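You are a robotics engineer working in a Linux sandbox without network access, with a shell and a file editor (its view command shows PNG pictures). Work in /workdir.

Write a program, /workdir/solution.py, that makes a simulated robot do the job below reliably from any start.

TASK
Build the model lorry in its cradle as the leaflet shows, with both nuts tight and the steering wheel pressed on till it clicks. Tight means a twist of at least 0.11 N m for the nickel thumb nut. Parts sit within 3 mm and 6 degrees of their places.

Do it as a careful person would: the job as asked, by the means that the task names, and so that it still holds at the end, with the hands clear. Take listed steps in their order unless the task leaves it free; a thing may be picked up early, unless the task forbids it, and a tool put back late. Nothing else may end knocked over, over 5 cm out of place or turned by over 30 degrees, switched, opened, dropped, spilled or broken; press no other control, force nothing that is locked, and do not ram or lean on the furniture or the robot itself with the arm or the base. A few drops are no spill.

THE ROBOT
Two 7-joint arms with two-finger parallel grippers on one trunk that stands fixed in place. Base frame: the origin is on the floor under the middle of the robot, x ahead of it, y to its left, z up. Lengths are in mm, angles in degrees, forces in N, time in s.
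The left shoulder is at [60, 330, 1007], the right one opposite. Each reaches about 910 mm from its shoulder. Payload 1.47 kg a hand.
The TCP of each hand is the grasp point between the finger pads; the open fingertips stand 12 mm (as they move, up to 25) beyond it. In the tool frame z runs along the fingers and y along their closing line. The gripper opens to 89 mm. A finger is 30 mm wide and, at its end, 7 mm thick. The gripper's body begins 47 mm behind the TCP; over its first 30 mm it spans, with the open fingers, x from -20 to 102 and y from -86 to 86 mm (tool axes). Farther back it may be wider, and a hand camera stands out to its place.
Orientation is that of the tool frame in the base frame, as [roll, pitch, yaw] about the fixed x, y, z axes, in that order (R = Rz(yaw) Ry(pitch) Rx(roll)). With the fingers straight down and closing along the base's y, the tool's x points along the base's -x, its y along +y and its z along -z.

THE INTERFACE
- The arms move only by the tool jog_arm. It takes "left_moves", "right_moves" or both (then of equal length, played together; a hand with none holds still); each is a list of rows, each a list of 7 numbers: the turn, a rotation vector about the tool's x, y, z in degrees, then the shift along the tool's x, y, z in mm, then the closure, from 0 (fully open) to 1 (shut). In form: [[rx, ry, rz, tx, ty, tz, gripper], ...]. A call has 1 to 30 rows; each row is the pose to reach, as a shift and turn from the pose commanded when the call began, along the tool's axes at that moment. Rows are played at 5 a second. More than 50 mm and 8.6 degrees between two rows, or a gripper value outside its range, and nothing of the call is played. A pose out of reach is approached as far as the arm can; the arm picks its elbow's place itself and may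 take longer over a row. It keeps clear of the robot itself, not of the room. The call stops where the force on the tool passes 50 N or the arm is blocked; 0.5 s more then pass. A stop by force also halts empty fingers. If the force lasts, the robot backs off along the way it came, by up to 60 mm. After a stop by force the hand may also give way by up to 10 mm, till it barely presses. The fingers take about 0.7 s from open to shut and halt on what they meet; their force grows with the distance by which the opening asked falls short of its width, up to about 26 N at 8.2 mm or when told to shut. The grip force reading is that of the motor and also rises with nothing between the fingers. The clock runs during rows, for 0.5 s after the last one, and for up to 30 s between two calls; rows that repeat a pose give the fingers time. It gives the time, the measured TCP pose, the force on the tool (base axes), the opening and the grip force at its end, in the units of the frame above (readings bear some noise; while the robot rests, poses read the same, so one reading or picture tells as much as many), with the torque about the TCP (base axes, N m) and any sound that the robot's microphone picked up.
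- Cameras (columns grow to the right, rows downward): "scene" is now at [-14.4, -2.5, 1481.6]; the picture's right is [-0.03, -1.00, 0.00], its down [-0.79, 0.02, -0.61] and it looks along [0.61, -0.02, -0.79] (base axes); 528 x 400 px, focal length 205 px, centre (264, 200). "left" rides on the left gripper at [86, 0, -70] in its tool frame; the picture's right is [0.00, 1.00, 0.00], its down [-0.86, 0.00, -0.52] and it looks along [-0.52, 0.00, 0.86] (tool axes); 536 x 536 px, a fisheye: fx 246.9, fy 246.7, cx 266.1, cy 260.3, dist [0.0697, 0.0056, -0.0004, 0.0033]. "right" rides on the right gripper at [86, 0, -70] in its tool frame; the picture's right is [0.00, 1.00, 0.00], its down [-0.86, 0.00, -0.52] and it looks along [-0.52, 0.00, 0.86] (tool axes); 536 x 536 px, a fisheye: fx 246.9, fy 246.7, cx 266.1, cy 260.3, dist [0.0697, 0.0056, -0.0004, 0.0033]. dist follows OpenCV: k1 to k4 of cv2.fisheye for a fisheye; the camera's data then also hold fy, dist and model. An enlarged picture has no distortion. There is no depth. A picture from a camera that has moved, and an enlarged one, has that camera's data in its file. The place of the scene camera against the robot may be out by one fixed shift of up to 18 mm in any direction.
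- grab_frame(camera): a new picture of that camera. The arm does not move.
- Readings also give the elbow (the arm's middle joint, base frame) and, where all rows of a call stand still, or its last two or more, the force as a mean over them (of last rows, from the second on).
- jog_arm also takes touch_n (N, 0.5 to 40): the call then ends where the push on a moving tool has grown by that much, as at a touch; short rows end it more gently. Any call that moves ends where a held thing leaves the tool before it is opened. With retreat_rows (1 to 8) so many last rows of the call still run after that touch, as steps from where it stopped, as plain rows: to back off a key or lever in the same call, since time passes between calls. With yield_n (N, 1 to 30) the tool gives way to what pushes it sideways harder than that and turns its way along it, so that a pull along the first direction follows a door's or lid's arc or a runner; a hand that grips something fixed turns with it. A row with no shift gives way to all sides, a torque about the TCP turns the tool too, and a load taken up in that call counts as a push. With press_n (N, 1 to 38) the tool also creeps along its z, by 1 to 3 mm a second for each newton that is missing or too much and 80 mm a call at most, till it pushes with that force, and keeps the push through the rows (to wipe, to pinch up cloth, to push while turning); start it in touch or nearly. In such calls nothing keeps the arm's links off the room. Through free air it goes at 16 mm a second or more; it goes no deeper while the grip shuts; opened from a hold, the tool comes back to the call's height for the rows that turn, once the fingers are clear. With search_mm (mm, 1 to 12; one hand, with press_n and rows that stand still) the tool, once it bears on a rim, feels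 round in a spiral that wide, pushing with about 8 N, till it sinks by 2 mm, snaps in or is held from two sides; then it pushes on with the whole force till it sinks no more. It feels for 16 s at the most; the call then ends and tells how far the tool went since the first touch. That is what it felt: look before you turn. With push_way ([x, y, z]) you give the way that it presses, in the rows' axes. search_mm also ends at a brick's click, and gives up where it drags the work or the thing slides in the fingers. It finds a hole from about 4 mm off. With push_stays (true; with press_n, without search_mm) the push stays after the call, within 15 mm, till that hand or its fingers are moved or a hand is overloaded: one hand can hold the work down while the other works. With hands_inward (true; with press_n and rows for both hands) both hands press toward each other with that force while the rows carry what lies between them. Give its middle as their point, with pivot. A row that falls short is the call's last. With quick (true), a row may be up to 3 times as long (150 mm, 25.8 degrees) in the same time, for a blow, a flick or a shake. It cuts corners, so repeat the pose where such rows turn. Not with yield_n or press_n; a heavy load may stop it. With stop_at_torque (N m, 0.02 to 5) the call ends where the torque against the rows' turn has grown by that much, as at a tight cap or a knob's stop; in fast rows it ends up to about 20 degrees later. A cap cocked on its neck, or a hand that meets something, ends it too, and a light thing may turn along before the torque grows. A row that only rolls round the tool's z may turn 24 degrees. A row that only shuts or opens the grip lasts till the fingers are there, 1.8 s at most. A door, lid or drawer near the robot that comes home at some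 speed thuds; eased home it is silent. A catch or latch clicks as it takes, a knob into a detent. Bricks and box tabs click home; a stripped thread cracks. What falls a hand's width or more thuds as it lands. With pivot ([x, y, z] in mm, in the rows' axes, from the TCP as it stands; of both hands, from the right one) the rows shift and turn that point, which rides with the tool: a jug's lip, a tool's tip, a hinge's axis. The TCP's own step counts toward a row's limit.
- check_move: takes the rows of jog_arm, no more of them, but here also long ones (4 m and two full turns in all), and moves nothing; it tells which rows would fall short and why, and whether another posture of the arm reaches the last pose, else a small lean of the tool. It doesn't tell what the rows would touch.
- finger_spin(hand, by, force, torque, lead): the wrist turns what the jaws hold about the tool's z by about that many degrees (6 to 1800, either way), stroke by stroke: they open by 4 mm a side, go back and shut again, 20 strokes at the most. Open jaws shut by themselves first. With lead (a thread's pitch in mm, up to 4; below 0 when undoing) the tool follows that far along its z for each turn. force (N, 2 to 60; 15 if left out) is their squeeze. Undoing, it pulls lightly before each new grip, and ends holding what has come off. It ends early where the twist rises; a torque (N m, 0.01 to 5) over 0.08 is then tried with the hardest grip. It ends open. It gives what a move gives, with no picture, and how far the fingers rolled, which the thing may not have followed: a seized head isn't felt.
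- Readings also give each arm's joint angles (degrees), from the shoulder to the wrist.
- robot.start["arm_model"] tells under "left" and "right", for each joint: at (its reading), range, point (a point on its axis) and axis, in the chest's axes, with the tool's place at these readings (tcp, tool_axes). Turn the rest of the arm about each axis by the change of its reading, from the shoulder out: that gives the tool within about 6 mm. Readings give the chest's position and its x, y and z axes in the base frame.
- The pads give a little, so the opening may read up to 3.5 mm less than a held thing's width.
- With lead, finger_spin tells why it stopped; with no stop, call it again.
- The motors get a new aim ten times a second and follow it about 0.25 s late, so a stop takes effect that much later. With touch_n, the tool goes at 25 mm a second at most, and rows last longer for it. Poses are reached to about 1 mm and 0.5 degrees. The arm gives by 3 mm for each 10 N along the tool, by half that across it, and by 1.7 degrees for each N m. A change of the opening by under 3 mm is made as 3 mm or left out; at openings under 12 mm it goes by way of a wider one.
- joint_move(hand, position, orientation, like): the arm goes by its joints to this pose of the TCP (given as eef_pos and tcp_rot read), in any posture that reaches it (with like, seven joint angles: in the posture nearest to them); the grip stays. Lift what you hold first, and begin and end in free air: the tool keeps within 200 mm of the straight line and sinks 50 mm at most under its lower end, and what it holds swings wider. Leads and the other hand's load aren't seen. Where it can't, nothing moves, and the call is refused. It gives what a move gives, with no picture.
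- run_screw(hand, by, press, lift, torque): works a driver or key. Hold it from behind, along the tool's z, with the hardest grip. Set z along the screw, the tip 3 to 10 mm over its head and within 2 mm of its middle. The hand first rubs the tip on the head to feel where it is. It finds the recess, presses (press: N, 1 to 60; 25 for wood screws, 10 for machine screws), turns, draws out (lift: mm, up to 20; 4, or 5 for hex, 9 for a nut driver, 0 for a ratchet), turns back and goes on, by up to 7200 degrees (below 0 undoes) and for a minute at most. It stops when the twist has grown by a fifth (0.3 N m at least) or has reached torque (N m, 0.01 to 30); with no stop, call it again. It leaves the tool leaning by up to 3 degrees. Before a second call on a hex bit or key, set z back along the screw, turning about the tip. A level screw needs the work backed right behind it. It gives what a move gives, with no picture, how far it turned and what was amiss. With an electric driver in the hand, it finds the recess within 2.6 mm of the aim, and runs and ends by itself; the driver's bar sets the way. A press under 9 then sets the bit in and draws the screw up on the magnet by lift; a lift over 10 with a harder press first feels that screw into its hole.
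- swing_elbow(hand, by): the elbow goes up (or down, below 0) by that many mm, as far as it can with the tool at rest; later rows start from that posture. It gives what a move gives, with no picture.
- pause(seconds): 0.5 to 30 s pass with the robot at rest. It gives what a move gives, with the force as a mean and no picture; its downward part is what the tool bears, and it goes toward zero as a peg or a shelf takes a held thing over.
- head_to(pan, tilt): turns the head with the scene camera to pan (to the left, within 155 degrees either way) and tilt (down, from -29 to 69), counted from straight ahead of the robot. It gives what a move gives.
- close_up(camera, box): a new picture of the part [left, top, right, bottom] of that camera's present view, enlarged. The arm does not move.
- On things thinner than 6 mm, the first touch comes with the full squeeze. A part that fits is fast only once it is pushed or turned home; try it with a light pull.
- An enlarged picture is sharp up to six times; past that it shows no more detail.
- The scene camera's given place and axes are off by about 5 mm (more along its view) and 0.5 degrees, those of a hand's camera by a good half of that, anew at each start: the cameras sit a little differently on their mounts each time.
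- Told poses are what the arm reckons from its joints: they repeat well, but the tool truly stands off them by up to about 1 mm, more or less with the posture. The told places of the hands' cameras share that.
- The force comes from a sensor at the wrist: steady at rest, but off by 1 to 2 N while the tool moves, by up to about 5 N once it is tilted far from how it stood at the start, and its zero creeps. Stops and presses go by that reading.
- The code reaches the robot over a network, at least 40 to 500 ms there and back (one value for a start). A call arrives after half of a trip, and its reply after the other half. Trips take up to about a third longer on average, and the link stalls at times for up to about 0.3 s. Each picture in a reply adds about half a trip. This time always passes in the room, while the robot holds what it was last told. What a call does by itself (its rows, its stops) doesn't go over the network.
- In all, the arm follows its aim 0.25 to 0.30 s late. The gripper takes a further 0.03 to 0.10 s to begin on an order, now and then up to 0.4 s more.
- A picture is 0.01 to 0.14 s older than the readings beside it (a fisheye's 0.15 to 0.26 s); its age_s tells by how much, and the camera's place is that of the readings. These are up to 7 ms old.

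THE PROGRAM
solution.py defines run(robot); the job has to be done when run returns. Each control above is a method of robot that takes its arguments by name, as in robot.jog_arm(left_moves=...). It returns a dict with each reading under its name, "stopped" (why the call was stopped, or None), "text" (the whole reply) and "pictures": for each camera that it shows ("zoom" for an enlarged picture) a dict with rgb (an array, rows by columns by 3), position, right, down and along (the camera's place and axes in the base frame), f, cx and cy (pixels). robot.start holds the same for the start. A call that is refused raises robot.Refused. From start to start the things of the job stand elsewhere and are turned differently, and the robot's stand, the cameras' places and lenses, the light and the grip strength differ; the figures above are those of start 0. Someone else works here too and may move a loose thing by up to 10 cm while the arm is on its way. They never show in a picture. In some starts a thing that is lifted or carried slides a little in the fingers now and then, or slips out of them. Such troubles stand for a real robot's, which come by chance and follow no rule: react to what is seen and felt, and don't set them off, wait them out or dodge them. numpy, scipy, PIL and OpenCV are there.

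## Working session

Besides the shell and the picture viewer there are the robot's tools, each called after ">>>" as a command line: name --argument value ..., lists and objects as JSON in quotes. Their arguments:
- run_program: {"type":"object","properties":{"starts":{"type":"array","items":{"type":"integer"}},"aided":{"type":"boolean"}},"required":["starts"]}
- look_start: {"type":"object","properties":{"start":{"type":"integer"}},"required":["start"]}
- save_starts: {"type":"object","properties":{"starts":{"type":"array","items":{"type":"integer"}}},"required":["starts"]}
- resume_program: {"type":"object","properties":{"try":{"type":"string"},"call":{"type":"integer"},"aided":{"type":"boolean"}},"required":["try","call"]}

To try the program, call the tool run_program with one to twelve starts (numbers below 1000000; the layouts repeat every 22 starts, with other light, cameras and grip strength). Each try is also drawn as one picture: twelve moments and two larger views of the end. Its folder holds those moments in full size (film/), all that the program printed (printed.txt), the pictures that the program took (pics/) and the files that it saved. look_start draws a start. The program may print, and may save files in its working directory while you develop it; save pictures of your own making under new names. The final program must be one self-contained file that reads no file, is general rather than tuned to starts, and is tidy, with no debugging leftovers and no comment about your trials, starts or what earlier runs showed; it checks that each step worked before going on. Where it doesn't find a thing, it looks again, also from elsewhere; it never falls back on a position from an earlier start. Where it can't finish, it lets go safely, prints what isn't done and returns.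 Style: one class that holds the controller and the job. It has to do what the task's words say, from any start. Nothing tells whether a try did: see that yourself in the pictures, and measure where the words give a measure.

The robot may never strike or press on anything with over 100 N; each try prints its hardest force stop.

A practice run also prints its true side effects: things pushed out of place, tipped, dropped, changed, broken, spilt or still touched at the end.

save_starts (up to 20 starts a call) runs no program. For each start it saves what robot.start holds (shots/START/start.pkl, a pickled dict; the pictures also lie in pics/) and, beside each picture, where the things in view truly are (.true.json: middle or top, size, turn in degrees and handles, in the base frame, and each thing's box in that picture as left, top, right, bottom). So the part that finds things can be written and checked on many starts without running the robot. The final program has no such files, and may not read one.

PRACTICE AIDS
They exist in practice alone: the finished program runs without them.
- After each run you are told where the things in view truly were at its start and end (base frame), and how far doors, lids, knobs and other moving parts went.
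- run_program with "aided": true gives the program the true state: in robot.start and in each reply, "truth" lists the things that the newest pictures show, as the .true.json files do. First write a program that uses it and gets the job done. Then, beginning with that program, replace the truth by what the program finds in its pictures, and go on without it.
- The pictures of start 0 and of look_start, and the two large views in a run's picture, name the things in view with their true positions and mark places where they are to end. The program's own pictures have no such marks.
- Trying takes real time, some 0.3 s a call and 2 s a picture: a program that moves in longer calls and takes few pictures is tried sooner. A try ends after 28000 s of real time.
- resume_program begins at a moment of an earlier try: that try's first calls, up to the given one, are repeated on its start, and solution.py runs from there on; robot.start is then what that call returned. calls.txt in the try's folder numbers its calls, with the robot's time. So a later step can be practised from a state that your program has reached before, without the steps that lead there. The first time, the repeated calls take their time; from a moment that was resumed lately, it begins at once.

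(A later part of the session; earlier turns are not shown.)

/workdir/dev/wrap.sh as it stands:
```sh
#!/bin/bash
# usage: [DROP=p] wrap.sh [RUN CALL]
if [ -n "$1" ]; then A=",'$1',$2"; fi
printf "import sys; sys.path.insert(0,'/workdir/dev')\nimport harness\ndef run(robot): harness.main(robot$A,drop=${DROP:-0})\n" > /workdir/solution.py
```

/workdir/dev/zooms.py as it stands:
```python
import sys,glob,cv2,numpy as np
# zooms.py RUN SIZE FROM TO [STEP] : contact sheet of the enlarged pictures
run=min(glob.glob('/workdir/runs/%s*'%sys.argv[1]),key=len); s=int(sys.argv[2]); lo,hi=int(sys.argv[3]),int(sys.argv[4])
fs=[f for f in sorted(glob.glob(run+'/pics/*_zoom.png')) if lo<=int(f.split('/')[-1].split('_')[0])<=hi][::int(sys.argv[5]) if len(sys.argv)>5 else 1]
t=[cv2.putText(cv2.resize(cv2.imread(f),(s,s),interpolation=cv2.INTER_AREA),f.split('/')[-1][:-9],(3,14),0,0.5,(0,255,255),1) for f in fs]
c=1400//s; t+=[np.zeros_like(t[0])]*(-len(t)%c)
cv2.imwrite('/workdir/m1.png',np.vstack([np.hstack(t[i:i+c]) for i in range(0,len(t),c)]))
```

```bash
cd /workdir; cat src/6_survey.py
```

```text
    # ------------------------------------------------------------ getting to know the place

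    def nearest_hand(self, point):
        return min(HANDS, key=lambda hand: np.linalg.norm(point - self.shoulder[hand]))

    def find_cradle(self):
        """Find roughly where the cradle is: in the first pictures, else with each hand looking from its own side."""
        views, fits = list(self.lens.values()), []
        height = min(self.tool(hand)[2, 3] for hand in HANDS)
        for inward in (0, 5, 22):
            if inward:
                for hand in HANDS:
                    bearing = SENSE[hand] * inward
                    place = self.shoulder[hand] + 350 * direction(bearing)
                    vantage = tool_pose((*place[:2], height + 70), bearing, 25)
                    if not self.follow(hand, self.sweep(hand, self.tool(hand), vantage)):
                        raise Setback("the %s arm was stopped on its way" % hand)
                views = [self.picture(hand) for hand in HANDS]
            fits.append(fit_cradle([spot_cradle(views, height)], views))
            LOG('cradle', fits[-1][0][:3, 3], yaw_of(fits[-1][0]), fits[-1][1])
            if fits[-1][1] > 0.3:
                break
        T, score = best_fit(fits)
        if score < 0.15:
            raise Setback("the cradle was not found")
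        self.cradle = make_thing(CRADLE, T)
        self.things = [self.cradle]

    def overlook(self, hand, point, height=350):
        """Put the hand's camera high over a point of the table."""
        bearing = self.bearing(hand, point)
        place = np.r_[point[:2], self.level + height] - 65 * direction(bearing)
        self.travel(hand, self.within_reach(hand, tool_pose(place, bearing, 15)))

    def tiles(self):
        """Points of the table from above which the whole work place is seen."""
        frame = self.cradle.pose @ flat(yaw=180 * (self.cradle.pose[:2, 1] @ self.cradle.pose[:2, 3] > 0))
        places = ((245, 70), (245, -210), (-15, -150), (-15, 80), (-275, -130), (-275, 100))
        return moved(frame, [(x, y, 10) for x, y in places])

    def survey(self):
        """Look over the table, calibrate both cameras and list what there is."""
        if self.cradle is None:
            self.find_cradle()
        for hand in HANDS:
            self.follow(hand, [flat(z=max(self.level + 360 - self.tool(hand)[2, 3], 0)) @ self.tool(hand)])
            self.park(hand)
        self.mount_error = {hand: np.eye(4) for hand in HANDS}
        first = self.nearest_hand(self.cradle.pose[:3, 3])
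        order = sorted(HANDS, key=lambda hand: hand == first)
        views = []
        for hand in order:
            for point in self.tiles():
                if self.nearest_hand(point) == hand:
                    self.overlook(hand, point)
                    views += [(hand, self.picture(hand)), (hand, self.picture(hand, point, 400))]
        pictures = [view for _, view in views]
        enlarged = pictures[1::2]
        self.cradle.pose, _ = fit_cradle([self.cradle.pose, spot_cradle(enlarged, self.level + 300)], enlarged)
        LOG('cradle again', self.cradle.pose[:3, 3], yaw_of(self.cradle.pose), _)
        self.others, _ = lay_of_the_table(pictures, self.things, self.cradle.pose[:3, 3])
        for hand in reversed(order):
            try:
                self.calibrate(hand)
            except Setback:
                if hand == first:
                    raise
                self.recover()
        for hand, view in views:
            view.pose = view.pose @ self.mount_error[hand]
        self.take_stock(enlarged)
        self.others, self.free_top = lay_of_the_table(pictures, self.things, self.cradle.pose[:3, 3])
        KEEP('survey', (views, self.cradle.pose))

    def calibrate(self, hand):
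        """Find how the hand's camera really sits, from the cradle seen from four sides and one touch on it."""
        middle = moved(self.cradle.pose, (0, 0, 10))
        bearing, corners, fits, offsets = self.bearing(hand, middle), box(-108, 108, -52, 52, 0, 10), [], []
        for roll, height, back in ((-125, 110, 60), (-40, 160, -20), (40, 110, 70), (125, 160, 0)):
            yaw = bearing + roll
            self.travel(hand, self.raised_clear(hand, tool_pose(middle + height * UP - back * direction(yaw), yaw)))
            view = self.picture(hand, middle, 260)
            offsets.append(self.offset[hand] @ view.tool[:3, :3])
            T, _ = search(CRADLE.shape, self.cradle.pose, [view], (12, 12, 10, 0, 0, 2), pitch=1.5)
            for grain in (0.5, 0.25, 0.15):
                T, score = refine(CRADLE.shape, T, [view], (3, 3, 3, 1, 1, 1), grain=grain)
            SHOW('cal', view, [(CRADLE.shape, T)], score)
            if score > 0.25:
                fits.append((view.pose, moved(inverse(view.pose) @ T, corners)))
        shift = np.mean(offsets, axis=0)  # the part of the offset that turns with the hand belongs to the mount
        self.mount[hand] = flat(*shift) @ self.mount[hand]
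        self.offset[hand] = self.offset[hand] - view.tool[:3, :3] @ shift
        LOG('mount shift', hand, shift.round(2))
        if len(fits) < 3:
            raise Setback("the %s camera does not show the cradle well enough" % hand)
        level, above = self.level, tool_pose(middle + 42 * UP, bearing + 90)
        if stretch_of(self.shoulder[hand], above) < 640:
            self.travel(hand, flat(z=60) @ above, 0)
            near = self.follow(hand, [above], touch_n=3)
            if not near or self.follow(hand, [flat(z=-35) @ above], step=1.5, touch_n=2):
                raise Setback("the cradle is not at the height where it was seen")
            level = self.tool(hand)[2, 3] - tip_of(0) - 10
            self.follow(hand, [flat(z=60) @ above], FULL_OPENING)

        def misfit(x):
            error, cradle = pose(x[:3], x[3:6]), flat(x[6], x[7], level, x[8])
            return np.r_[np.ravel([moved(camera @ error, seen) - moved(cradle, corners) for camera, seen in fits]),
                         x[:6] / (20, 20, 20, 3, 3, 3)]

        guess = np.r_[np.zeros(6), middle[:2], yaw_of(self.cradle.pose)]
        x = least_squares(misfit, guess, loss="cauchy", f_scale=0.7).x
        LOG('cal', hand, x.round(2), level, 'rms', misfit(x)[:-6].reshape(-1, 3).std(0).round(2))
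        self.mount_error[hand] = pose(x[:3], x[3:6])
        if hand == self.nearest_hand(middle):
            self.cradle.pose = flat(x[6], x[7], level, x[8])

    def of_kind(self, *kinds):
        return [thing for thing in self.things if thing.kind in kinds]

    def missing(self, kind):
        return kind.count - len(self.of_kind(kind))

    def unlisted(self, found):
        """Of sightings, the clear ones where nothing is listed, the best first."""
        for thing in sorted(found, key=lambda thing: -thing.score):
            wanted = thing.score > 0.38 and self.missing(thing.kind)
            if wanted and all(overlap(thing, other) < 0.3 for other in self.things):
                yield thing

    def take_stock(self, views):
        """List the loose things that the views show."""
        for thing in self.unlisted(thing for view in views for thing in sightings(view, LOOSE, self.level)):
            self.things.append(thing)
            LOG('found', thing.kind.name, thing.pose[:3, 3], round(yaw_of(thing.pose), 1), round(thing.score, 2))
            if thing.kind is HOLDER:
                self.list_boards(thing, views)

    def list_boards(self, holder, views):
        """Find which way round the holder stands, and which of its slots are full."""
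        def fitted(kind, T):
            scores = [refine(kind.shape, T, [view], (1.5, 1.5, 1.5, 0, 0, 1), grain=0.4)[1] for view in views]
            return make_thing(kind, T, np.mean(scores))

        def likeliest(kind, way):
            slots = [fitted(kind, way @ flat(0, y, 4)) for other, y in BOARDS_IN_HOLDER if other is kind]
            return sorted(slots, key=lambda board: -board.score)[:self.missing(kind)]

        views = [weighed(view, SIDE_BOARD, self.things) for view in views if shows(view, holder.pose[:3, 3], 60)]
        ways = [likeliest(END_BOARD, way) + likeliest(SIDE_BOARD, way) for way in holder.pose @ HOLDER.alike]
        LOG('holder ways', [np.round([b.score for b in boards], 2) for boards in ways])
        boards = max(ways, key=lambda boards: sum(board.score for board in boards))
        self.things += [board for board in boards if board.score > 0.2 or not self.searches]

    def in_holder(self, thing):
        loose_board = thing.kind in BOARDS and thing.seat is None
        return loose_board and any(overlap(thing, holder) > 0.9 for holder in self.of_kind(HOLDER))

    def forget(self, *things):
        """Strike things that are not where they were thought to be off the list."""
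        self.last_seen = moved(things[0].pose, things[0].kind.middle)
        self.things = self.things_but(*things)

    def look_round(self, point, size):
        """Pictures of a place from three sides."""
        hand = self.nearest_hand(point)
        bearing, distance = self.bearing(hand, point), np.linalg.norm((point - self.shoulder[hand])[:2])
        lean = pose(point, np.interp(distance, (150, 300, 660, 820), (25, 0, 0, -35)) * direction(bearing + 90))
        rolls = np.array([-115, 0, 115]) * (1 if wrap(yaw_of(self.tool(hand)) - bearing) < 0 else -1)
        views = []
        for roll in rolls + 12 * (self.searches % 3 - 1):
            tool = lean @ tool_pose(max(75, 0.8 * size - 70) * UP, bearing + roll)
            self.travel(hand, self.raised_clear(hand, tool, FULL_OPENING), FULL_OPENING)
            views.append(self.picture(hand, point, size))
        return views

    def find_near(self, kind, place, guesses):
        """Look from three sides for a thing that lies near a place, any way up; gives the best fit and the views."""
        for _ in range(2):
            views = [weighed(view, kind, self.things) for view in self.look_round(place, kind.size + 90)]
            KEEP('locate', (kind, views, self.things, place, (self.level, guesses)))
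            thing = locate(kind, views, self.screens(flat(*place)), place, self.level, guesses)
            SHOW('locate ' + kind.name, views, [(kind.shape, thing.pose)], thing.score, moved(thing.pose, kind.middle), tilt_of(thing.pose[:3, 2]))
            looked_at, place = place, moved(thing.pose, kind.middle)
            if not LIKELY / 2 < thing.score < CERTAIN or np.linalg.norm(place - looked_at) < 30:
                break
        return thing, views

    def leads(self, kind):
        """Gives places where a missing thing may be, each with the poses in which it seems to stand there.

        First come those round where it was last seen, then the clear ones all over the table, then the rest.
        """
        lost = self.last_seen is not None
        start = np.r_[self.last_seen[:2], self.level] if lost else self.cradle.pose[:3, 3]
        shift, faint = 30 * direction(137 * self.searches), []
        for point in [start, *sorted(self.tiles() + shift, key=lambda tile: np.linalg.norm(tile - start))]:
            hand = self.nearest_hand(point)
            self.overlook(hand, point, 260 if point is start else 320)
            view = weighed(self.picture(hand, point, 380), kind, self.things)
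            upright = [] if kind in BOARDS else sightings(view, [kind], self.level)
            standing = [thing.pose for thing in self.unlisted(upright)][:2]
            places = [moved(T, kind.middle) for T in standing]
            blots = leads_in(view, kind, self.free_top, self.others if lost else self.others[:0])
            SHOW('search ' + kind.name, view, [(kind.shape, T) for T in standing], places + blots)
            if point is start and lost:
                places += [*blots, start + 20 * UP]
            else:
                faint += enumerate(blots)
            yield from ((place, standing) for place in places)
        yield from ((place, []) for _, place in sorted(faint, key=lambda ranked: ranked[0]))

    def look_for(self, kind):
        """Search for a missing thing and list it. A weak fit ends the search only near where the thing was lost."""
        self.searches += 1
        finds, tried = [], []
        for place, standing in self.leads(kind):
            if any(np.linalg.norm(place - other) < 25 for other in tried):
                continue
            thing, views = self.find_near(kind, place, self.likely_poses + standing)
            tried.append(place)
            finds.append((thing, views))
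            new = all(gap_between(thing.pose, T)[0] > 25 for T in self.weak_finds)
            near = self.last_seen is not None and radius_of(moved(thing.pose, kind.middle) - self.last_seen) < 70
            if thing.score > (LIKELY if new and near else CERTAIN):
                break
        thing, views = max(finds, key=lambda find: find[0].score, default=(None, None))
        self.last_seen = None
        self.vain_searches = self.vain_searches + 1 if thing is None or thing.score < LIKELY else 0
        if self.vain_searches:
            raise Setback("no %s was found" % kind.name)
        if thing.score < CERTAIN:
            self.weak_finds.append(thing.pose)
        self.things.append(thing)
        thing.untouched = False
        distance = cKDTree(moved(thing.pose, kind.shape.cloud)[:, :2]).query(self.others[:, :2])[0]
        self.others = self.others[distance > 20]
        if kind is HOLDER:
            self.list_boards(thing, views)
        return thing
```

>>> run_program --starts '[6000,6001,6002,6003,6004,6005,6006,6007,6008,6009,6010,6011]'

```text
start 6000: the program ran to its end; ended at 1031 s after 568 calls; force stops 0; side effects: none; picture: runs/071_start6000/film.png
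truly, at the start (base frame, mm): wheel set middle [342.0, 120.0, 759.0], turned -104.0 degrees; wheel set middle [341.0, 265.0, 759.0], turned 133.0 degrees; wheel set middle [567.0, 290.0, 759.0], turned 1.0 degrees; lorry chassis middle [563.0, -43.0, 767.0], turned -47.0 degrees; brass radiator middle [415.0, 18.0, 757.0], turned -122.0 degrees; teal bonnet middle [666.0, 184.0, 755.0], turned 168.0 degrees; red seat middle [442.0, 131.0, 753.0], turned 121.0 degrees; cream cab middle [541.0, 434.0, 769.0], turned -118.0 degrees; teal cab roof middle [413.0, 230.0, 747.0], turned -88.0 degrees; load bed middle [709.0, -196.0, 753.0], turned -38.0 degrees; side board middle [795.0, -101.0, 758.0], turned -17.0 degrees; side board middle [806.0, -66.0, 758.0], turned -17.0 degrees; end board middle [817.0, -32.0, 758.0], turned -17.0 degrees; end board middle [828.0, 2.0, 758.0], turned -17.0 degrees; steering wheel middle [503.0, 230.0, 744.0], turned 77.0 degrees; nickel thumb nut middle [590.0, -196.0, 745.0], turned -156.0 degrees
truly, at the end (base frame, mm): wheel set middle [545.0, 138.0, 769.0], turned 135.0 degrees; wheel set middle [611.0, 71.0, 769.0], turned 135.0 degrees; wheel set middle [641.0, 40.0, 769.0], turned -45.0 degrees; lorry chassis middle [593.0, 89.0, 789.0], turned -45.0 degrees; brass radiator middle [526.0, 157.0, 802.0], turned -45.0 degrees; teal bonnet middle [544.0, 139.0, 800.0], turned 134.0 degrees; red seat middle [579.0, 102.0, 798.0], turned -46.0 degrees; cream cab middle [572.0, 111.0, 808.0], turned 135.0 degrees; teal cab roof middle [573.0, 111.0, 838.0], turned 134.0 degrees; load bed middle [627.0, 55.0, 798.0], turned 136.0 degrees; side board middle [608.0, 37.0, 809.0], turned -44.0 degrees; side board middle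 [645.0, 74.0, 809.0], turned -44.0 degrees; end board middle [590.0, 91.0, 809.0], turned 46.0 degrees; end board middle [664.0, 19.0, 809.0], turned 46.0 degrees; steering wheel middle [566.0, 116.0, 812.0], turned 61.0 degrees; nickel thumb nut middle [608.0, 73.0, 800.0], turned -172.0 degrees
The lorry is built.

start 6001: the program ran to its end; ended at 1929 s after 968 calls; force stops 0; side effects: none; picture: runs/071_start6001/film.png
truly, at the start (base frame, mm): wheel set middle [531.0, 126.0, 759.0], turned 31.0 degrees; wheel set middle [307.0, 15.0, 759.0], turned -149.0 degrees; wheel set middle [348.0, -96.0, 759.0], turned 46.0 degrees; lorry chassis middle [501.0, -163.0, 767.0], turned -77.0 degrees; brass radiator middle [539.0, 189.0, 757.0], turned 47.0 degrees; teal bonnet middle [531.0, 296.0, 755.0], turned -111.0 degrees; red seat middle [469.0, 168.0, 753.0], turned 29.0 degrees; cream cab middle [393.0, 46.0, 769.0], turned -21.0 degrees; teal cab roof middle [715.0, 5.0, 747.0], turned 174.0 degrees; load bed middle [766.0, -400.0, 753.0], turned -110.0 degrees; side board middle [774.0, -203.0, 758.0], turned -40.0 degrees; side board middle [797.0, -175.0, 758.0], turned -40.0 degrees; end board middle [820.0, -147.0, 758.0], turned -40.0 degrees; end board middle [843.0, -120.0, 758.0], turned -40.0 degrees; steering wheel middle [633.0, 105.0, 744.0], turned 72.0 degrees; nickel thumb nut middle [697.0, -325.0, 745.0], turned -148.0 degrees
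truly, at the end (base frame, mm): wheel set middle [612.0, -70.0, 769.0], turned 135.0 degrees; wheel set middle [642.0, -101.0, 769.0], turned 135.0 degrees; wheel set middle [545.0, -4.0, 769.0], turned 135.0 degrees; lorry chassis middle [594.0, -52.0, 789.0], turned -45.0 degrees; brass radiator middle [527.0, 15.0, 802.0], turned 135.0 degrees; teal bonnet middle [544.0, -2.0, 800.0], turned 134.0 degrees; red seat middle [581.0, -38.0, 798.0], turned -45.0 degrees; cream cab middle [572.0, -30.0, 808.0], turned 134.0 degrees; teal cab roof middle [572.0, -29.0, 838.0], turned 134.0 degrees; load bed middle [628.0, -86.0, 798.0], turned 136.0 degrees; side board middle [646.0, -67.0, 809.0], turned -44.0 degrees; side board middle [610.0, -104.0, 809.0], turned -44.0 degrees; end board middle [666.0, -122.0, 809.0], turned 46.0 degrees; end board middle [591.0, -50.0, 809.0], turned -134.0 degrees; steering wheel middle [567.0, -25.0, 812.0], turned 132.0 degrees; nickel thumb nut middle [610.0, -67.0, 800.0], turned 45.0 degrees
Setback: the wheel set slipped out of the fingers.
Setback: the seat slipped out of the fingers.
Setback: the bonnet slipped out of the fingers.
Setback: the roof is not home.
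Setback: the roof is not home.
The lorry is built.

start 6002: the program ran to its end; ended at 1165 s after 542 calls; force stops 0; side effects: none; picture: runs/071_start6002/film.png
truly, at the start (base frame, mm): wheel set middle [417.0, -114.0, 759.0], turned -75.0 degrees; wheel set middle [282.0, -48.0, 759.0], turned -95.0 degrees; wheel set middle [276.0, -125.0, 759.0], turned -84.0 degrees; lorry chassis middle [308.0, -352.0, 767.0], turned 133.0 degrees; brass radiator middle [344.0, -176.0, 757.0], turned 5.0 degrees; teal bonnet middle [549.0, -277.0, 755.0], turned -108.0 degrees; red seat middle [302.0, -206.0, 753.0], turned -159.0 degrees; cream cab middle [555.0, -104.0, 769.0], turned -8.0 degrees; teal cab roof middle [439.0, -34.0, 747.0], turned 114.0 degrees; load bed middle [320.0, -552.0, 753.0], turned 17.0 degrees; side board middle [458.0, -524.0, 758.0], turned -91.0 degrees; side board middle [494.0, -524.0, 758.0], turned -91.0 degrees; end board middle [530.0, -525.0, 758.0], turned -91.0 degrees; end board middle [566.0, -525.0, 758.0], turned -91.0 degrees; steering wheel middle [567.0, -408.0, 744.0], turned 100.0 degrees; nickel thumb nut middle [377.0, -653.0, 745.0], turned -174.0 degrees
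truly, at the end (base frame, mm): wheel set middle [433.0, -236.0, 769.0], turned -90.0 degrees; wheel set middle [433.0, -330.0, 769.0], turned -90.0 degrees; wheel set middle [433.0, -373.0, 769.0], turned -90.0 degrees; lorry chassis middle [434.0, -304.0, 789.0], turned -90.0 degrees; brass radiator middle [434.0, -209.0, 802.0], turned -90.0 degrees; teal bonnet middle [434.0, -234.0, 800.0], turned 90.0 degrees; red seat middle [433.0, -285.0, 798.0], turned -90.0 degrees; cream cab middle [434.0, -274.0, 808.0], turned -90.0 degrees; teal cab roof middle [434.0, -273.0, 838.0], turned 90.0 degrees; load bed middle [433.0, -352.0, 798.0], turned 90.0 degrees; side board middle [408.0, -351.0, 809.0], turned -90.0 degrees; side board middle [459.0, -351.0, 809.0], turned 90.0 degrees; end board middle [434.0, -299.0, 809.0], turned -180.0 degrees; end board middle [434.0, -404.0, 809.0], turned -180.0 degrees; steering wheel middle [434.0, -266.0, 812.0], turned 173.0 degrees; nickel thumb nut middle [434.0, -326.0, 800.0], turned 177.0 degrees
The lorry is built.

start 6003: the program ran to its end; ended at 1267 s after 641 calls; force stops 0; side effects: none; picture: runs/071_start6003/film.png
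truly, at the start (base frame, mm): wheel set middle [284.0, 177.0, 759.0], turned -52.0 degrees; wheel set middle [328.0, 116.0, 759.0], turned -42.0 degrees; wheel set middle [432.0, 327.0, 759.0], turned 1.0 degrees; lorry chassis middle [479.0, 45.0, 767.0], turned 134.0 degrees; brass radiator middle [484.0, 163.0, 757.0], turned -148.0 degrees; teal bonnet middle [433.0, 193.0, 755.0], turned 44.0 degrees; red seat middle [474.0, 227.0, 753.0], turned -50.0 degrees; cream cab middle [655.0, 163.0, 769.0], turned -83.0 degrees; teal cab roof middle [581.0, 252.0, 747.0], turned -131.0 degrees; load bed middle [665.0, -201.0, 753.0], turned -78.0 degrees; side board middle [730.0, -69.0, 758.0], turned -66.0 degrees; side board middle [763.0, -54.0, 758.0], turned -66.0 degrees; end board middle [796.0, -40.0, 758.0], turned -66.0 degrees; end board middle [829.0, -25.0, 758.0], turned -66.0 degrees; steering wheel middle [692.0, 112.0, 744.0], turned -104.0 degrees; nickel thumb nut middle [558.0, -113.0, 745.0], turned -155.0 degrees
truly, at the end (base frame, mm): wheel set middle [611.0, 71.0, 769.0], turned -45.0 degrees; wheel set middle [545.0, 138.0, 769.0], turned -45.0 degrees; wheel set middle [641.0, 40.0, 769.0], turned -45.0 degrees; lorry chassis middle [593.0, 89.0, 789.0], turned -45.0 degrees; brass radiator middle [526.0, 157.0, 802.0], turned 135.0 degrees; teal bonnet middle [544.0, 139.0, 800.0], turned -45.0 degrees; red seat middle [579.0, 103.0, 798.0], turned -45.0 degrees; cream cab middle [573.0, 111.0, 808.0], turned 135.0 degrees; teal cab roof middle [574.0, 111.0, 838.0], turned -45.0 degrees; load bed middle [627.0, 55.0, 798.0], turned 136.0 degrees; side board middle [646.0, 74.0, 809.0], turned -44.0 degrees; side board middle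 [609.0, 36.0, 809.0], turned -44.0 degrees; end board middle [590.0, 92.0, 809.0], turned -134.0 degrees; end board middle [664.0, 19.0, 809.0], turned -134.0 degrees; steering wheel middle [566.0, 116.0, 812.0], turned 136.0 degrees; nickel thumb nut middle [609.0, 74.0, 800.0], turned -154.0 degrees
Setback: the fingers met something beside the seat.
Setback: the fingers met something beside the seat.
Setback: the cab is not where it was.
The lorry is built.

start 6004: the program ran to its end; ended at 1447 s after 713 calls; force stops 0; side effects: none; picture: runs/071_start6004/film.png
truly, at the start (base frame, mm): wheel set middle [399.0, 263.0, 759.0], turned -141.0 degrees; wheel set middle [467.0, 116.0, 759.0], turned -81.0 degrees; wheel set middle [644.0, -81.0, 759.0], turned 28.0 degrees; lorry chassis middle [392.0, -51.0, 767.0], turned -108.0 degrees; brass radiator middle [589.0, 143.0, 757.0], turned -85.0 degrees; teal bonnet middle [659.0, 128.0, 755.0], turned -167.0 degrees; red seat middle [595.0, 273.0, 753.0], turned 82.0 degrees; cream cab middle [504.0, 228.0, 769.0], turned -135.0 degrees; teal cab roof middle [833.0, 180.0, 747.0], turned -101.0 degrees; load bed middle [392.0, -232.0, 753.0], turned -90.0 degrees; side board middle [527.0, -230.0, 758.0], turned -99.0 degrees; side board middle [563.0, -236.0, 758.0], turned -99.0 degrees; end board middle [598.0, -241.0, 758.0], turned -99.0 degrees; end board middle [634.0, -247.0, 758.0], turned -99.0 degrees; steering wheel middle [566.0, 180.0, 744.0], turned -142.0 degrees; nickel thumb nut middle [629.0, 63.0, 745.0], turned -87.0 degrees
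truly, at the end (base frame, mm): wheel set middle [533.0, 64.0, 769.0], turned -90.0 degrees; wheel set middle [533.0, -30.0, 769.0], turned -90.0 degrees; wheel set middle [533.0, -73.0, 769.0], turned 90.0 degrees; lorry chassis middle [534.0, -4.0, 789.0], turned -90.0 degrees; brass radiator middle [533.0, 91.0, 802.0], turned 91.0 degrees; teal bonnet middle [534.0, 66.0, 800.0], turned 90.0 degrees; red seat middle [534.0, 15.0, 798.0], turned -90.0 degrees; cream cab middle [534.0, 25.0, 808.0], turned -90.0 degrees; teal cab roof middle [535.0, 24.0, 838.0], turned -90.0 degrees; load bed middle [534.0, -52.0, 798.0], turned -89.0 degrees; side board middle [508.0, -52.0, 809.0], turned -89.0 degrees; side board middle [559.0, -51.0, 809.0], turned -89.0 degrees; end board middle [533.0, 0.0, 809.0], turned -179.0 degrees; end board middle [535.0, -104.0, 809.0], turned -179.0 degrees; steering wheel middle [534.0, 34.0, 811.0], turned 36.0 degrees; nickel thumb nut middle [534.0, -78.0, 800.0], turned -97.0 degrees
Setback: the fingers missed the cab.
The lorry is built.

start 6005: the program ran to its end; ended at 1050 s after 589 calls; force stops 0; side effects: none; picture: runs/071_start6005/film.png
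truly, at the start (base frame, mm): wheel set middle [467.0, 309.0, 759.0], turned -32.0 degrees; wheel set middle [396.0, 222.0, 759.0], turned -25.0 degrees; wheel set middle [419.0, 84.0, 759.0], turned -161.0 degrees; lorry chassis middle [520.0, -50.0, 767.0], turned 132.0 degrees; brass radiator middle [470.0, 382.0, 757.0], turned -54.0 degrees; teal bonnet middle [442.0, 162.0, 755.0], turned -137.0 degrees; red seat middle [594.0, -16.0, 753.0], turned 21.0 degrees; cream cab middle [287.0, 192.0, 769.0], turned -114.0 degrees; teal cab roof middle [535.0, 262.0, 747.0], turned -70.0 degrees; load bed middle [739.0, -204.0, 753.0], turned 142.0 degrees; side board middle [754.0, -63.0, 758.0], turned -25.0 degrees; side board middle [769.0, -30.0, 758.0], turned -25.0 degrees; end board middle [784.0, 2.0, 758.0], turned -25.0 degrees; end board middle [799.0, 35.0, 758.0], turned -25.0 degrees; steering wheel middle [634.0, 209.0, 744.0], turned -141.0 degrees; nickel thumb nut middle [694.0, 178.0, 745.0], turned -29.0 degrees
truly, at the end (base frame, mm): wheel set middle [641.0, 40.0, 769.0], turned -45.0 degrees; wheel set middle [611.0, 70.0, 769.0], turned -45.0 degrees; wheel set middle [545.0, 138.0, 769.0], turned 135.0 degrees; lorry chassis middle [593.0, 89.0, 789.0], turned -46.0 degrees; brass radiator middle [526.0, 157.0, 802.0], turned -46.0 degrees; teal bonnet middle [544.0, 139.0, 800.0], turned -46.0 degrees; red seat middle [580.0, 102.0, 798.0], turned -46.0 degrees; cream cab middle [571.0, 110.0, 808.0], turned 134.0 degrees; teal cab roof middle [571.0, 111.0, 838.0], turned 133.0 degrees; load bed middle [626.0, 54.0, 798.0], turned 135.0 degrees; side board middle [608.0, 36.0, 809.0], turned -45.0 degrees; side board middle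 [645.0, 72.0, 809.0], turned -45.0 degrees; end board middle [662.0, 17.0, 809.0], turned 45.0 degrees; end board middle [589.0, 91.0, 809.0], turned 45.0 degrees; steering wheel middle [566.0, 116.0, 812.0], turned -112.0 degrees; nickel thumb nut middle [644.0, 36.0, 800.0], turned 149.0 degrees
Setback: the wheel set is not where it was.
The lorry is built.

start 6006: the program ran to its end; ended at 1075 s after 573 calls; force stops 0; side effects: none; picture: runs/071_start6006/film.png
truly, at the start (base frame, mm): wheel set middle [429.0, 122.0, 759.0], turned 57.0 degrees; wheel set middle [366.0, 59.0, 759.0], turned 141.0 degrees; wheel set middle [553.0, 76.0, 759.0], turned -100.0 degrees; lorry chassis middle [489.0, -164.0, 767.0], turned -44.0 degrees; brass radiator middle [451.0, 38.0, 757.0], turned -124.0 degrees; teal bonnet middle [666.0, 65.0, 755.0], turned 174.0 degrees; red seat middle [702.0, 3.0, 753.0], turned 9.0 degrees; cream cab middle [475.0, 194.0, 769.0], turned -91.0 degrees; teal cab roof middle [517.0, 278.0, 747.0], turned 141.0 degrees; load bed middle [820.0, -315.0, 753.0], turned -156.0 degrees; side board middle [715.0, -249.0, 758.0], turned -46.0 degrees; side board middle [741.0, -224.0, 758.0], turned -46.0 degrees; end board middle [767.0, -200.0, 758.0], turned -46.0 degrees; end board middle [793.0, -175.0, 758.0], turned -46.0 degrees; steering wheel middle [510.0, -78.0, 744.0], turned -94.0 degrees; nickel thumb nut middle [676.0, -284.0, 745.0], turned -112.0 degrees
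truly, at the end (base frame, mm): wheel set middle [611.0, -71.0, 769.0], turned 135.0 degrees; wheel set middle [545.0, -4.0, 769.0], turned 135.0 degrees; wheel set middle [641.0, -101.0, 769.0], turned -45.0 degrees; lorry chassis middle [593.0, -52.0, 789.0], turned -45.0 degrees; brass radiator middle [527.0, 16.0, 802.0], turned -45.0 degrees; teal bonnet middle [544.0, -2.0, 800.0], turned 135.0 degrees; red seat middle [580.0, -38.0, 798.0], turned -45.0 degrees; cream cab middle [571.0, -30.0, 808.0], turned -45.0 degrees; teal cab roof middle [571.0, -30.0, 838.0], turned 135.0 degrees; load bed middle [627.0, -86.0, 798.0], turned 136.0 degrees; side board middle [645.0, -67.0, 809.0], turned -44.0 degrees; side board middle [609.0, -104.0, 809.0], turned -44.0 degrees; end board middle [664.0, -122.0, 809.0], turned 46.0 degrees; end board middle [590.0, -49.0, 809.0], turned -134.0 degrees; steering wheel middle [567.0, -24.0, 812.0], turned -19.0 degrees; nickel thumb nut middle [645.0, -104.0, 800.0], turned -140.0 degrees
The lorry is built.

start 6007: the program ran to its end; ended at 1124 s after 567 calls; force stops 0; side effects: none; picture: runs/071_start6007/film.png
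truly, at the start (base frame, mm): wheel set middle [319.0, 221.0, 759.0], turned -47.0 degrees; wheel set middle [335.0, 139.0, 759.0], turned -34.0 degrees; wheel set middle [405.0, 61.0, 759.0], turned -55.0 degrees; lorry chassis middle [562.0, -24.0, 767.0], turned -50.0 degrees; brass radiator middle [417.0, 144.0, 757.0], turned -136.0 degrees; teal bonnet middle [560.0, 374.0, 755.0], turned -154.0 degrees; red seat middle [408.0, 219.0, 753.0], turned 164.0 degrees; cream cab middle [454.0, 309.0, 769.0], turned 21.0 degrees; teal cab roof middle [611.0, 248.0, 747.0], turned -80.0 degrees; load bed middle [668.0, -194.0, 753.0], turned 12.0 degrees; side board middle [747.0, -129.0, 758.0], turned -41.0 degrees; side board middle [771.0, -102.0, 758.0], turned -41.0 degrees; end board middle [794.0, -75.0, 758.0], turned -41.0 degrees; end board middle [818.0, -48.0, 758.0], turned -41.0 degrees; steering wheel middle [443.0, 190.0, 744.0], turned -53.0 degrees; nickel thumb nut middle [526.0, 232.0, 745.0], turned -142.0 degrees
truly, at the end (base frame, mm): wheel set middle [610.0, 71.0, 769.0], turned -45.0 degrees; wheel set middle [544.0, 138.0, 769.0], turned -45.0 degrees; wheel set middle [640.0, 40.0, 769.0], turned -45.0 degrees; lorry chassis middle [592.0, 89.0, 789.0], turned -45.0 degrees; brass radiator middle [524.0, 156.0, 802.0], turned 136.0 degrees; teal bonnet middle [542.0, 139.0, 800.0], turned 135.0 degrees; red seat middle [578.0, 103.0, 798.0], turned -45.0 degrees; cream cab middle [571.0, 110.0, 808.0], turned -45.0 degrees; teal cab roof middle [570.0, 109.0, 838.0], turned -45.0 degrees; load bed middle [626.0, 55.0, 798.0], turned -44.0 degrees; side board middle [608.0, 37.0, 809.0], turned -44.0 degrees; side board middle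 [644.0, 74.0, 809.0], turned -44.0 degrees; end board middle [589.0, 92.0, 809.0], turned -134.0 degrees; end board middle [664.0, 19.0, 809.0], turned 46.0 degrees; steering wheel middle [565.0, 116.0, 812.0], turned -36.0 degrees; nickel thumb nut middle [644.0, 37.0, 800.0], turned -84.0 degrees
The lorry is built.

start 6008: the program ran to its end; ended at 1809 s after 837 calls; force stops 0; side effects: ly chassis on the floor; picture: runs/071_start6008/film.png
truly, at the start (base frame, mm): wheel set middle [294.0, -47.0, 759.0], turned 19.0 degrees; wheel set middle [381.0, 11.0, 759.0], turned 98.0 degrees; wheel set middle [542.0, -229.0, 759.0], turned -173.0 degrees; lorry chassis middle [292.0, -315.0, 767.0], turned -123.0 degrees; brass radiator middle [347.0, -138.0, 757.0], turned 110.0 degrees; teal bonnet middle [405.0, -148.0, 755.0], turned 70.0 degrees; red seat middle [720.0, -87.0, 753.0], turned -109.0 degrees; cream cab middle [523.0, -91.0, 769.0], turned -20.0 degrees; teal cab roof middle [453.0, -59.0, 747.0], turned 8.0 degrees; load bed middle [328.0, -656.0, 753.0], turned 19.0 degrees; side board middle [447.0, -569.0, 758.0], turned -93.0 degrees; side board middle [483.0, -571.0, 758.0], turned -93.0 degrees; end board middle [519.0, -572.0, 758.0], turned -93.0 degrees; end board middle [555.0, -574.0, 758.0], turned -93.0 degrees; steering wheel middle [362.0, -72.0, 744.0], turned 131.0 degrees; nickel thumb nut middle [299.0, -441.0, 745.0], turned 120.0 degrees
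truly, at the end (base frame, mm): wheel set middle [432.0, -375.0, 769.0], turned -90.0 degrees; wheel set middle [433.0, -236.0, 769.0], turned 90.0 degrees; wheel set middle [433.0, -332.0, 769.0], turned -90.0 degrees; lorry chassis middle [10.0, -923.0, 27.0], turned -88.0 degrees; brass radiator middle [347.0, -138.0, 757.0], turned 110.0 degrees; teal bonnet middle [405.0, -148.0, 755.0], turned 70.0 degrees; red seat middle [720.0, -87.0, 753.0], turned -109.0 degrees; cream cab middle [523.0, -91.0, 769.0], turned -20.0 degrees; teal cab roof middle [453.0, -59.0, 747.0], turned 8.0 degrees; load bed middle [328.0, -656.0, 753.0], turned 19.0 degrees; side board middle [447.0, -569.0, 758.0], turned -93.0 degrees; side board middle [483.0, -571.0, 758.0], turned -93.0 degrees; end board middle [519.0, -572.0, 758.0], turned -93.0 degrees; end board middle [555.0, -574.0, 758.0], turned -93.0 degrees; steering wheel middle [362.0, -72.0, 744.0], turned 131.0 degrees; nickel thumb nut middle [299.0, -441.0, 745.0], turned 120.0 degrees
Setback: the wheel set slipped out of the fingers.
Setback: the chassis slipped out of the fingers.
Setback: the wheel set has been knocked off its seat.
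Setback: the right arm was stopped on its way.
Setback: no chassis was found.
Setback: no chassis was found.
Setback: no chassis was found.
Setback: no chassis was found.
Setback: no chassis was found.
Setback: no chassis was found.
Giving up: too many setbacks.
Not done: 1 x chassis, 1 x load bed, 2 x nut, 2 x end board, 2 x side board, 1 x seat, 1 x bonnet, 1 x radiator, 1 x steering wheel, 1 x cab, 1 x roof.

start 6009: the program ran to its end; ended at 1194 s after 630 calls; force stops 0; side effects: none; picture: runs/071_start6009/film.png
truly, at the start (base frame, mm): wheel set middle [365.0, -68.0, 759.0], turned -88.0 degrees; wheel set middle [418.0, -138.0, 759.0], turned -113.0 degrees; wheel set middle [373.0, -219.0, 759.0], turned -80.0 degrees; lorry chassis middle [388.0, -400.0, 767.0], turned -80.0 degrees; brass radiator middle [635.0, -195.0, 757.0], turned -57.0 degrees; teal bonnet middle [546.0, -153.0, 755.0], turned -109.0 degrees; red seat middle [641.0, -97.0, 753.0], turned -169.0 degrees; cream cab middle [700.0, -121.0, 769.0], turned 29.0 degrees; teal cab roof middle [564.0, -51.0, 747.0], turned -64.0 degrees; load bed middle [395.0, -647.0, 753.0], turned -60.0 degrees; side board middle [488.0, -645.0, 758.0], turned -85.0 degrees; side board middle [524.0, -642.0, 758.0], turned -85.0 degrees; end board middle [560.0, -639.0, 758.0], turned -85.0 degrees; end board middle [596.0, -636.0, 758.0], turned -85.0 degrees; steering wheel middle [502.0, -77.0, 744.0], turned 3.0 degrees; nickel thumb nut middle [457.0, -316.0, 745.0], turned -17.0 degrees
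truly, at the end (base frame, mm): wheel set middle [532.0, -288.0, 769.0], turned -90.0 degrees; wheel set middle [533.0, -424.0, 769.0], turned -90.0 degrees; wheel set middle [533.0, -381.0, 769.0], turned -90.0 degrees; lorry chassis middle [534.0, -355.0, 789.0], turned -90.0 degrees; brass radiator middle [533.0, -260.0, 802.0], turned -89.0 degrees; teal bonnet middle [533.0, -285.0, 800.0], turned 90.0 degrees; red seat middle [534.0, -336.0, 798.0], turned -90.0 degrees; cream cab middle [534.0, -325.0, 808.0], turned -89.0 degrees; teal cab roof middle [534.0, -325.0, 838.0], turned -89.0 degrees; load bed middle [534.0, -403.0, 798.0], turned -89.0 degrees; side board middle [508.0, -403.0, 809.0], turned -89.0 degrees; side board middle [560.0, -402.0, 809.0], turned -89.0 degrees; end board middle [535.0, -455.0, 809.0], turned 1.0 degrees; end board middle [533.0, -351.0, 809.0], turned -179.0 degrees; steering wheel middle [533.0, -317.0, 812.0], turned 5.0 degrees; nickel thumb nut middle [534.0, -429.0, 800.0], turned 41.0 degrees
Setback: the wheel set is not where it was.
Setback: the wheel set slipped out of the fingers.
The lorry is built.

start 6010: the program ran to its end; ended at 1174 s after 646 calls; force stops 0; side effects: none; picture: runs/071_start6010/film.png
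truly, at the start (base frame, mm): wheel set middle [339.0, -76.0, 759.0], turned 7.0 degrees; wheel set middle [261.0, -131.0, 759.0], turned -99.0 degrees; wheel set middle [265.0, -198.0, 759.0], turned -84.0 degrees; lorry chassis middle [278.0, -350.0, 767.0], turned -72.0 degrees; brass radiator middle [422.0, -24.0, 757.0], turned -73.0 degrees; teal bonnet middle [430.0, -181.0, 755.0], turned 175.0 degrees; red seat middle [553.0, -304.0, 753.0], turned -4.0 degrees; cream cab middle [446.0, -79.0, 769.0], turned 109.0 degrees; teal cab roof middle [523.0, -187.0, 747.0], turned 53.0 degrees; load bed middle [326.0, -585.0, 753.0], turned -105.0 degrees; side board middle [421.0, -578.0, 758.0], turned -90.0 degrees; side board middle [457.0, -578.0, 758.0], turned -90.0 degrees; end board middle [493.0, -578.0, 758.0], turned -90.0 degrees; end board middle [529.0, -577.0, 758.0], turned -90.0 degrees; steering wheel middle [280.0, -56.0, 744.0], turned -153.0 degrees; nickel thumb nut middle [435.0, -708.0, 745.0], turned -137.0 degrees
truly, at the end (base frame, mm): wheel set middle [433.0, -381.0, 769.0], turned -90.0 degrees; wheel set middle [433.0, -287.0, 769.0], turned -90.0 degrees; wheel set middle [433.0, -424.0, 769.0], turned -90.0 degrees; lorry chassis middle [434.0, -355.0, 789.0], turned -90.0 degrees; brass radiator middle [434.0, -260.0, 802.0], turned -90.0 degrees; teal bonnet middle [434.0, -285.0, 800.0], turned 90.0 degrees; red seat middle [434.0, -335.0, 798.0], turned -90.0 degrees; cream cab middle [434.0, -325.0, 808.0], turned -90.0 degrees; teal cab roof middle [434.0, -325.0, 838.0], turned 90.0 degrees; load bed middle [434.0, -403.0, 798.0], turned 90.0 degrees; side board middle [408.0, -402.0, 809.0], turned -90.0 degrees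; side board middle [460.0, -402.0, 809.0], turned -90.0 degrees; end board middle [434.0, -455.0, 809.0], turned 0.0 degrees; end board middle [433.0, -351.0, 809.0], turned 180.0 degrees; steering wheel middle [434.0, -317.0, 812.0], turned -3.0 degrees; nickel thumb nut middle [434.0, -377.0, 800.0], turned 38.0 degrees
The lorry is built.

start 6011: the program ran to its end; ended at 1800 s after 1235 calls; force stops 0; side effects: none; picture: runs/071_start6011/film.png
truly, at the start (base frame, mm): wheel set middle [411.0, -92.0, 759.0], turned -84.0 degrees; wheel set middle [281.0, -92.0, 759.0], turned -97.0 degrees; wheel set middle [315.0, -186.0, 759.0], turned -67.0 degrees; lorry chassis middle [298.0, -337.0, 767.0], turned -90.0 degrees; brass radiator middle [237.0, -159.0, 757.0], turned 176.0 degrees; teal bonnet middle [558.0, -267.0, 755.0], turned -38.0 degrees; red seat middle [231.0, -348.0, 753.0], turned 135.0 degrees; cream cab middle [578.0, -78.0, 769.0], turned -141.0 degrees; teal cab roof middle [523.0, -192.0, 747.0], turned -92.0 degrees; load bed middle [324.0, -583.0, 753.0], turned -118.0 degrees; side board middle [426.0, -591.0, 758.0], turned -72.0 degrees; side board middle [461.0, -580.0, 758.0], turned -72.0 degrees; end board middle [495.0, -568.0, 758.0], turned -72.0 degrees; end board middle [529.0, -557.0, 758.0], turned -72.0 degrees; steering wheel middle [365.0, -33.0, 744.0], turned -117.0 degrees; nickel thumb nut middle [384.0, -717.0, 745.0], turned 180.0 degrees
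truly, at the end (base frame, mm): wheel set middle [433.0, -380.0, 769.0], turned -90.0 degrees; wheel set middle [433.0, -286.0, 769.0], turned -90.0 degrees; wheel set middle [433.0, -423.0, 769.0], turned -90.0 degrees; lorry chassis middle [434.0, -354.0, 789.0], turned -90.0 degrees; brass radiator middle [434.0, -259.0, 802.0], turned -90.0 degrees; teal bonnet middle [434.0, -283.0, 800.0], turned 90.0 degrees; red seat middle [434.0, -335.0, 798.0], turned -90.0 degrees; cream cab middle [434.0, -323.0, 808.0], turned -90.0 degrees; teal cab roof middle [435.0, -322.0, 838.0], turned 90.0 degrees; load bed middle [434.0, -401.0, 798.0], turned 91.0 degrees; side board middle [408.0, -401.0, 809.0], turned -90.0 degrees; side board middle [460.0, -401.0, 809.0], turned -90.0 degrees; end board middle [434.0, -349.0, 809.0], turned 0.0 degrees; end board middle [434.0, -453.0, 809.0], turned 1.0 degrees; steering wheel middle [434.0, -316.0, 812.0], turned -118.0 degrees; nickel thumb nut middle [434.0, -376.0, 800.0], turned 138.0 degrees
Setback: the roof slipped out of the fingers.
Setback: the roof is not home.
Setback: the roof does not go onto its seat.
Setback: the roof does not go onto its seat.
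Setback: the roof does not go onto its seat.
Setback: the roof does not go onto its seat.
Setback: the roof does not go onto its seat.
Setback: the roof slipped out of the fingers.
The lorry is built.
```

```bash
cd /workdir; cp solution.py dev/fallback_071.py; cp -r src src_v5; ls runs/071_start6008 runs/071_start6008/film; sed -n 1,3p runs/071_start6008/calls.txt | cut -c1-300; awk 'NR>=150 && NR<=330' runs/071_start6008/calls.txt | cut -c1-150 | head -200
```

```text
runs/071_start6008:
calls.txt
film
film.png
pics
printed.txt
solution.py

runs/071_start6008/film:
00_0s.png
01_50s.png
02_88s.png
03_175s.png
04_283s.png
05_399s.png
06_625s.png
07_821s.png
08_1018s.png
09_1256s.png
10_1475s.png
11_1809s.png
1 4.3 s jog_arm
2 5.3 s jog_arm
3 11.9 s jog_arm
150 289.1 s close_up
151 290.2 s jog_arm
152 294.8 s jog_arm
153 294.8 s close_up
154 295.9 s jog_arm
155 300.4 s jog_arm
156 300.5 s close_up
157 312.6 s jog_arm
158 317.8 s jog_arm
159 317.9 s close_up
160 319.1 s jog_arm
161 321.1 s jog_arm
162 321.1 s close_up
163 322.5 s jog_arm
164 324.7 s jog_arm
165 324.8 s close_up
166 326.4 s jog_arm
167 327.4 s jog_arm
168 329.6 s jog_arm
169 329.6 s close_up
170 331.0 s jog_arm
171 335.1 s jog_arm
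172 335.2 s close_up
173 336.2 s jog_arm
174 340.8 s jog_arm
175 340.9 s close_up
176 341.9 s jog_arm
177 346.6 s jog_arm
178 346.7 s close_up
179 352.2 s jog_arm
180 357.2 s jog_arm
181 357.2 s close_up
182 358.5 s jog_arm
183 360.5 s jog_arm
184 360.5 s close_up
185 361.9 s jog_arm
186 364.5 s jog_arm
187 364.5 s close_up
188 365.9 s jog_arm
189 367.9 s jog_arm
190 369.9 s jog_arm
191 371.1 s jog_arm
192 372.3 s jog_arm
193 373.7 s jog_arm
194 375.9 s jog_arm
195 376.0 s close_up
196 377.2 s jog_arm
197 379.8 s jog_arm
198 379.8 s close_up
199 381.1 s jog_arm
200 383.9 s jog_arm
201 385.1 s jog_arm
202 386.3 s jog_arm
203 387.3 s jog_arm
204 387.4 s close_up
205 392.1 s jog_arm
206 399.2 s jog_arm
207 400.8 s jog_arm
208 403.4 s joint_move
209 407.0 s joint_move
210 408.0 s jog_arm
211 411.4 s jog_arm
212 412.2 s swing_elbow
213 413.0 s joint_move
214 414.0 s jog_arm
215 421.0 s jog_arm
216 422.0 s jog_arm
217 422.1 s close_up
218 423.6 s jog_arm
219 425.5 s jog_arm
220 427.9 s jog_arm
221 429.1 s jog_arm
222 430.3 s jog_arm
223 431.6 s jog_arm
224 438.2 s jog_arm
225 442.4 s jog_arm
226 443.4 s jog_arm
227 447.8 s jog_arm
228 449.5 s jog_arm
229 450.7 s jog_arm
230 453.7 s joint_move
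231 457.1 s joint_move
232 458.1 s jog_arm
233 461.5 s jog_arm
234 462.4 s swing_elbow
235 463.2 s joint_move
236 464.2 s jog_arm
237 472.7 s jog_arm
238 474.0 s jog_arm
239 475.0 s jog_arm
240 476.0 s jog_arm
241 477.6 s jog_arm
242 484.3 s jog_arm
243 485.1 s jog_arm
244 486.3 s jog_arm
245 487.4 s jog_arm
246 488.6 s jog_arm
247 496.0 s jog_arm
248 498.8 s jog_arm
249 499.9 s jog_arm
250 501.1 s jog_arm
251 502.3 s jog_arm
252 503.1 s jog_arm
253 504.9 s jog_arm
254 510.2 s jog_arm
255 510.3 s close_up
256 511.4 s jog_arm
257 516.6 s jog_arm
258 516.6 s close_up
259 517.7 s jog_arm
260 522.3 s jog_arm
261 522.3 s close_up
262 523.4 s jog_arm
263 528.0 s jog_arm
264 528.0 s close_up
265 545.4 s jog_arm
266 549.4 s jog_arm
267 549.5 s close_up
268 551.5 s jog_arm
269 554.0 s jog_arm
270 554.1 s close_up
271 555.5 s jog_arm
272 558.2 s jog_arm
273 558.3 s close_up
274 559.4 s jog_arm
275 561.6 s jog_arm
276 561.7 s close_up
277 562.8 s jog_arm
278 566.0 s jog_arm
279 566.0 s close_up
280 567.1 s jog_arm
281 569.9 s jog_arm
282 570.0 s close_up
283 571.1 s jog_arm
284 574.7 s jog_arm
285 574.7 s close_up
286 575.8 s jog_arm
287 580.4 s jog_arm
288 580.4 s close_up
289 581.5 s jog_arm
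290 586.0 s jog_arm
291 586.1 s close_up
292 593.2 s jog_arm
293 595.8 s jog_arm
294 595.8 s close_up
295 596.9 s jog_arm
296 601.5 s jog_arm
297 601.5 s close_up
298 602.5 s jog_arm
299 607.1 s jog_arm
300 607.2 s close_up
301 612.8 s jog_arm
302 613.8 s jog_arm
303 618.4 s jog_arm
304 618.5 s close_up
305 619.6 s jog_arm
306 621.4 s jog_arm
307 621.5 s close_up
308 622.9 s jog_arm
309 625.3 s jog_arm
310 625.4 s close_up
311 626.5 s jog_arm
312 629.5 s jog_arm
313 629.5 s close_up
314 630.6 s jog_arm
315 634.2 s jog_arm
316 634.4 s close_up
317 636.5 s jog_arm
318 640.5 s jog_arm
319 640.5 s close_up
320 641.6 s jog_arm
321 645.4 s jog_arm
322 645.5 s close_up
323 647.2 s jog_arm
324 650.8 s jog_arm
325 650.8 s close_up
326 651.9 s jog_arm
327 656.5 s jog_arm
328 656.5 s close_up
329 657.6 s jog_arm
330 662.1 s jog_arm
```

View /workdir/runs/071_start6008/film.png

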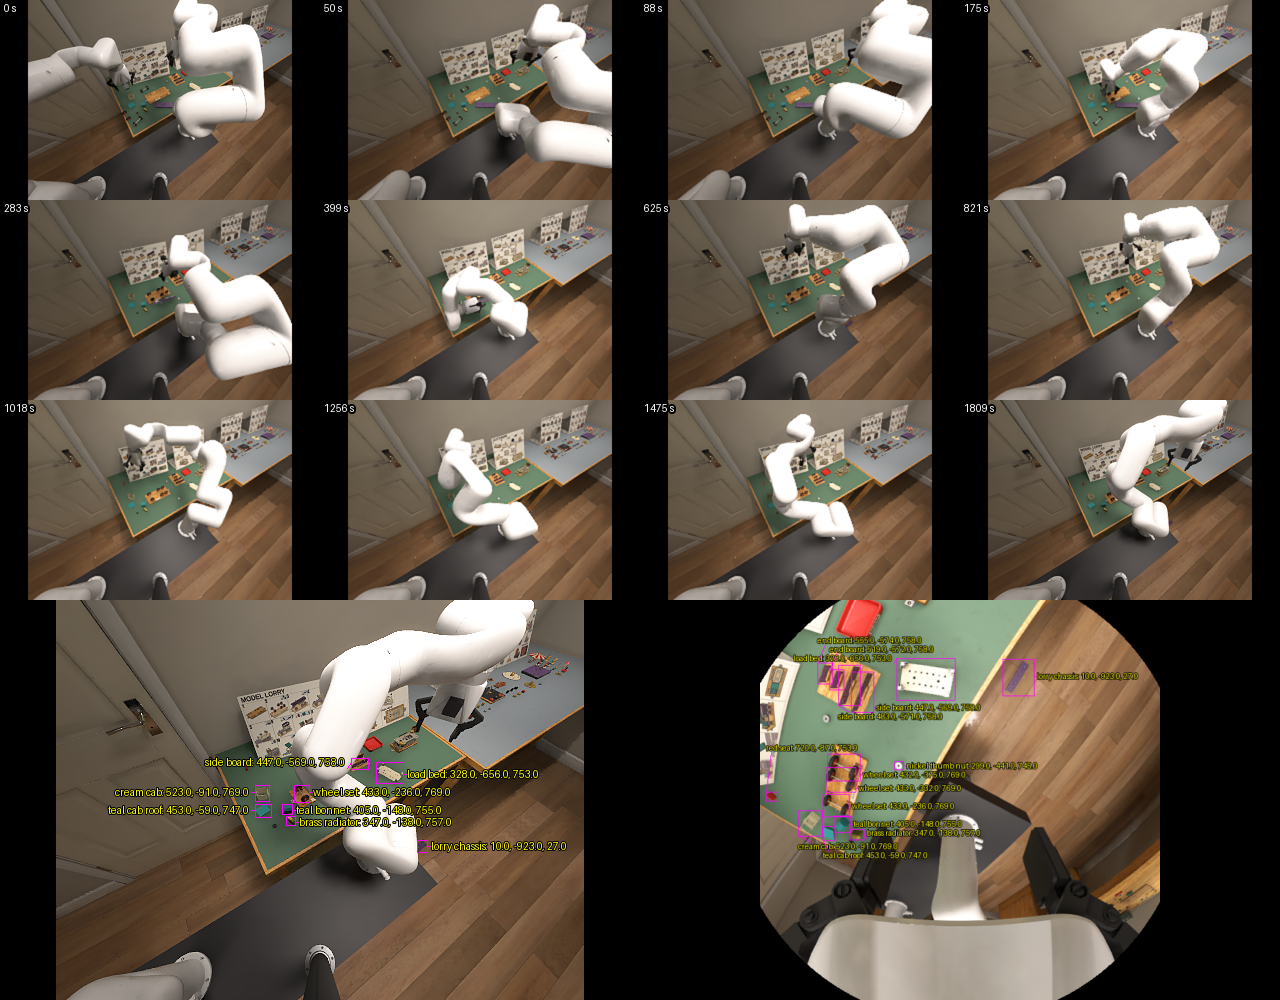

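```bash
cd /workdir; dev/wrap.sh; python3 dev/zooms.py 071_start6008 260 140 270
```

```text
(no output)
```

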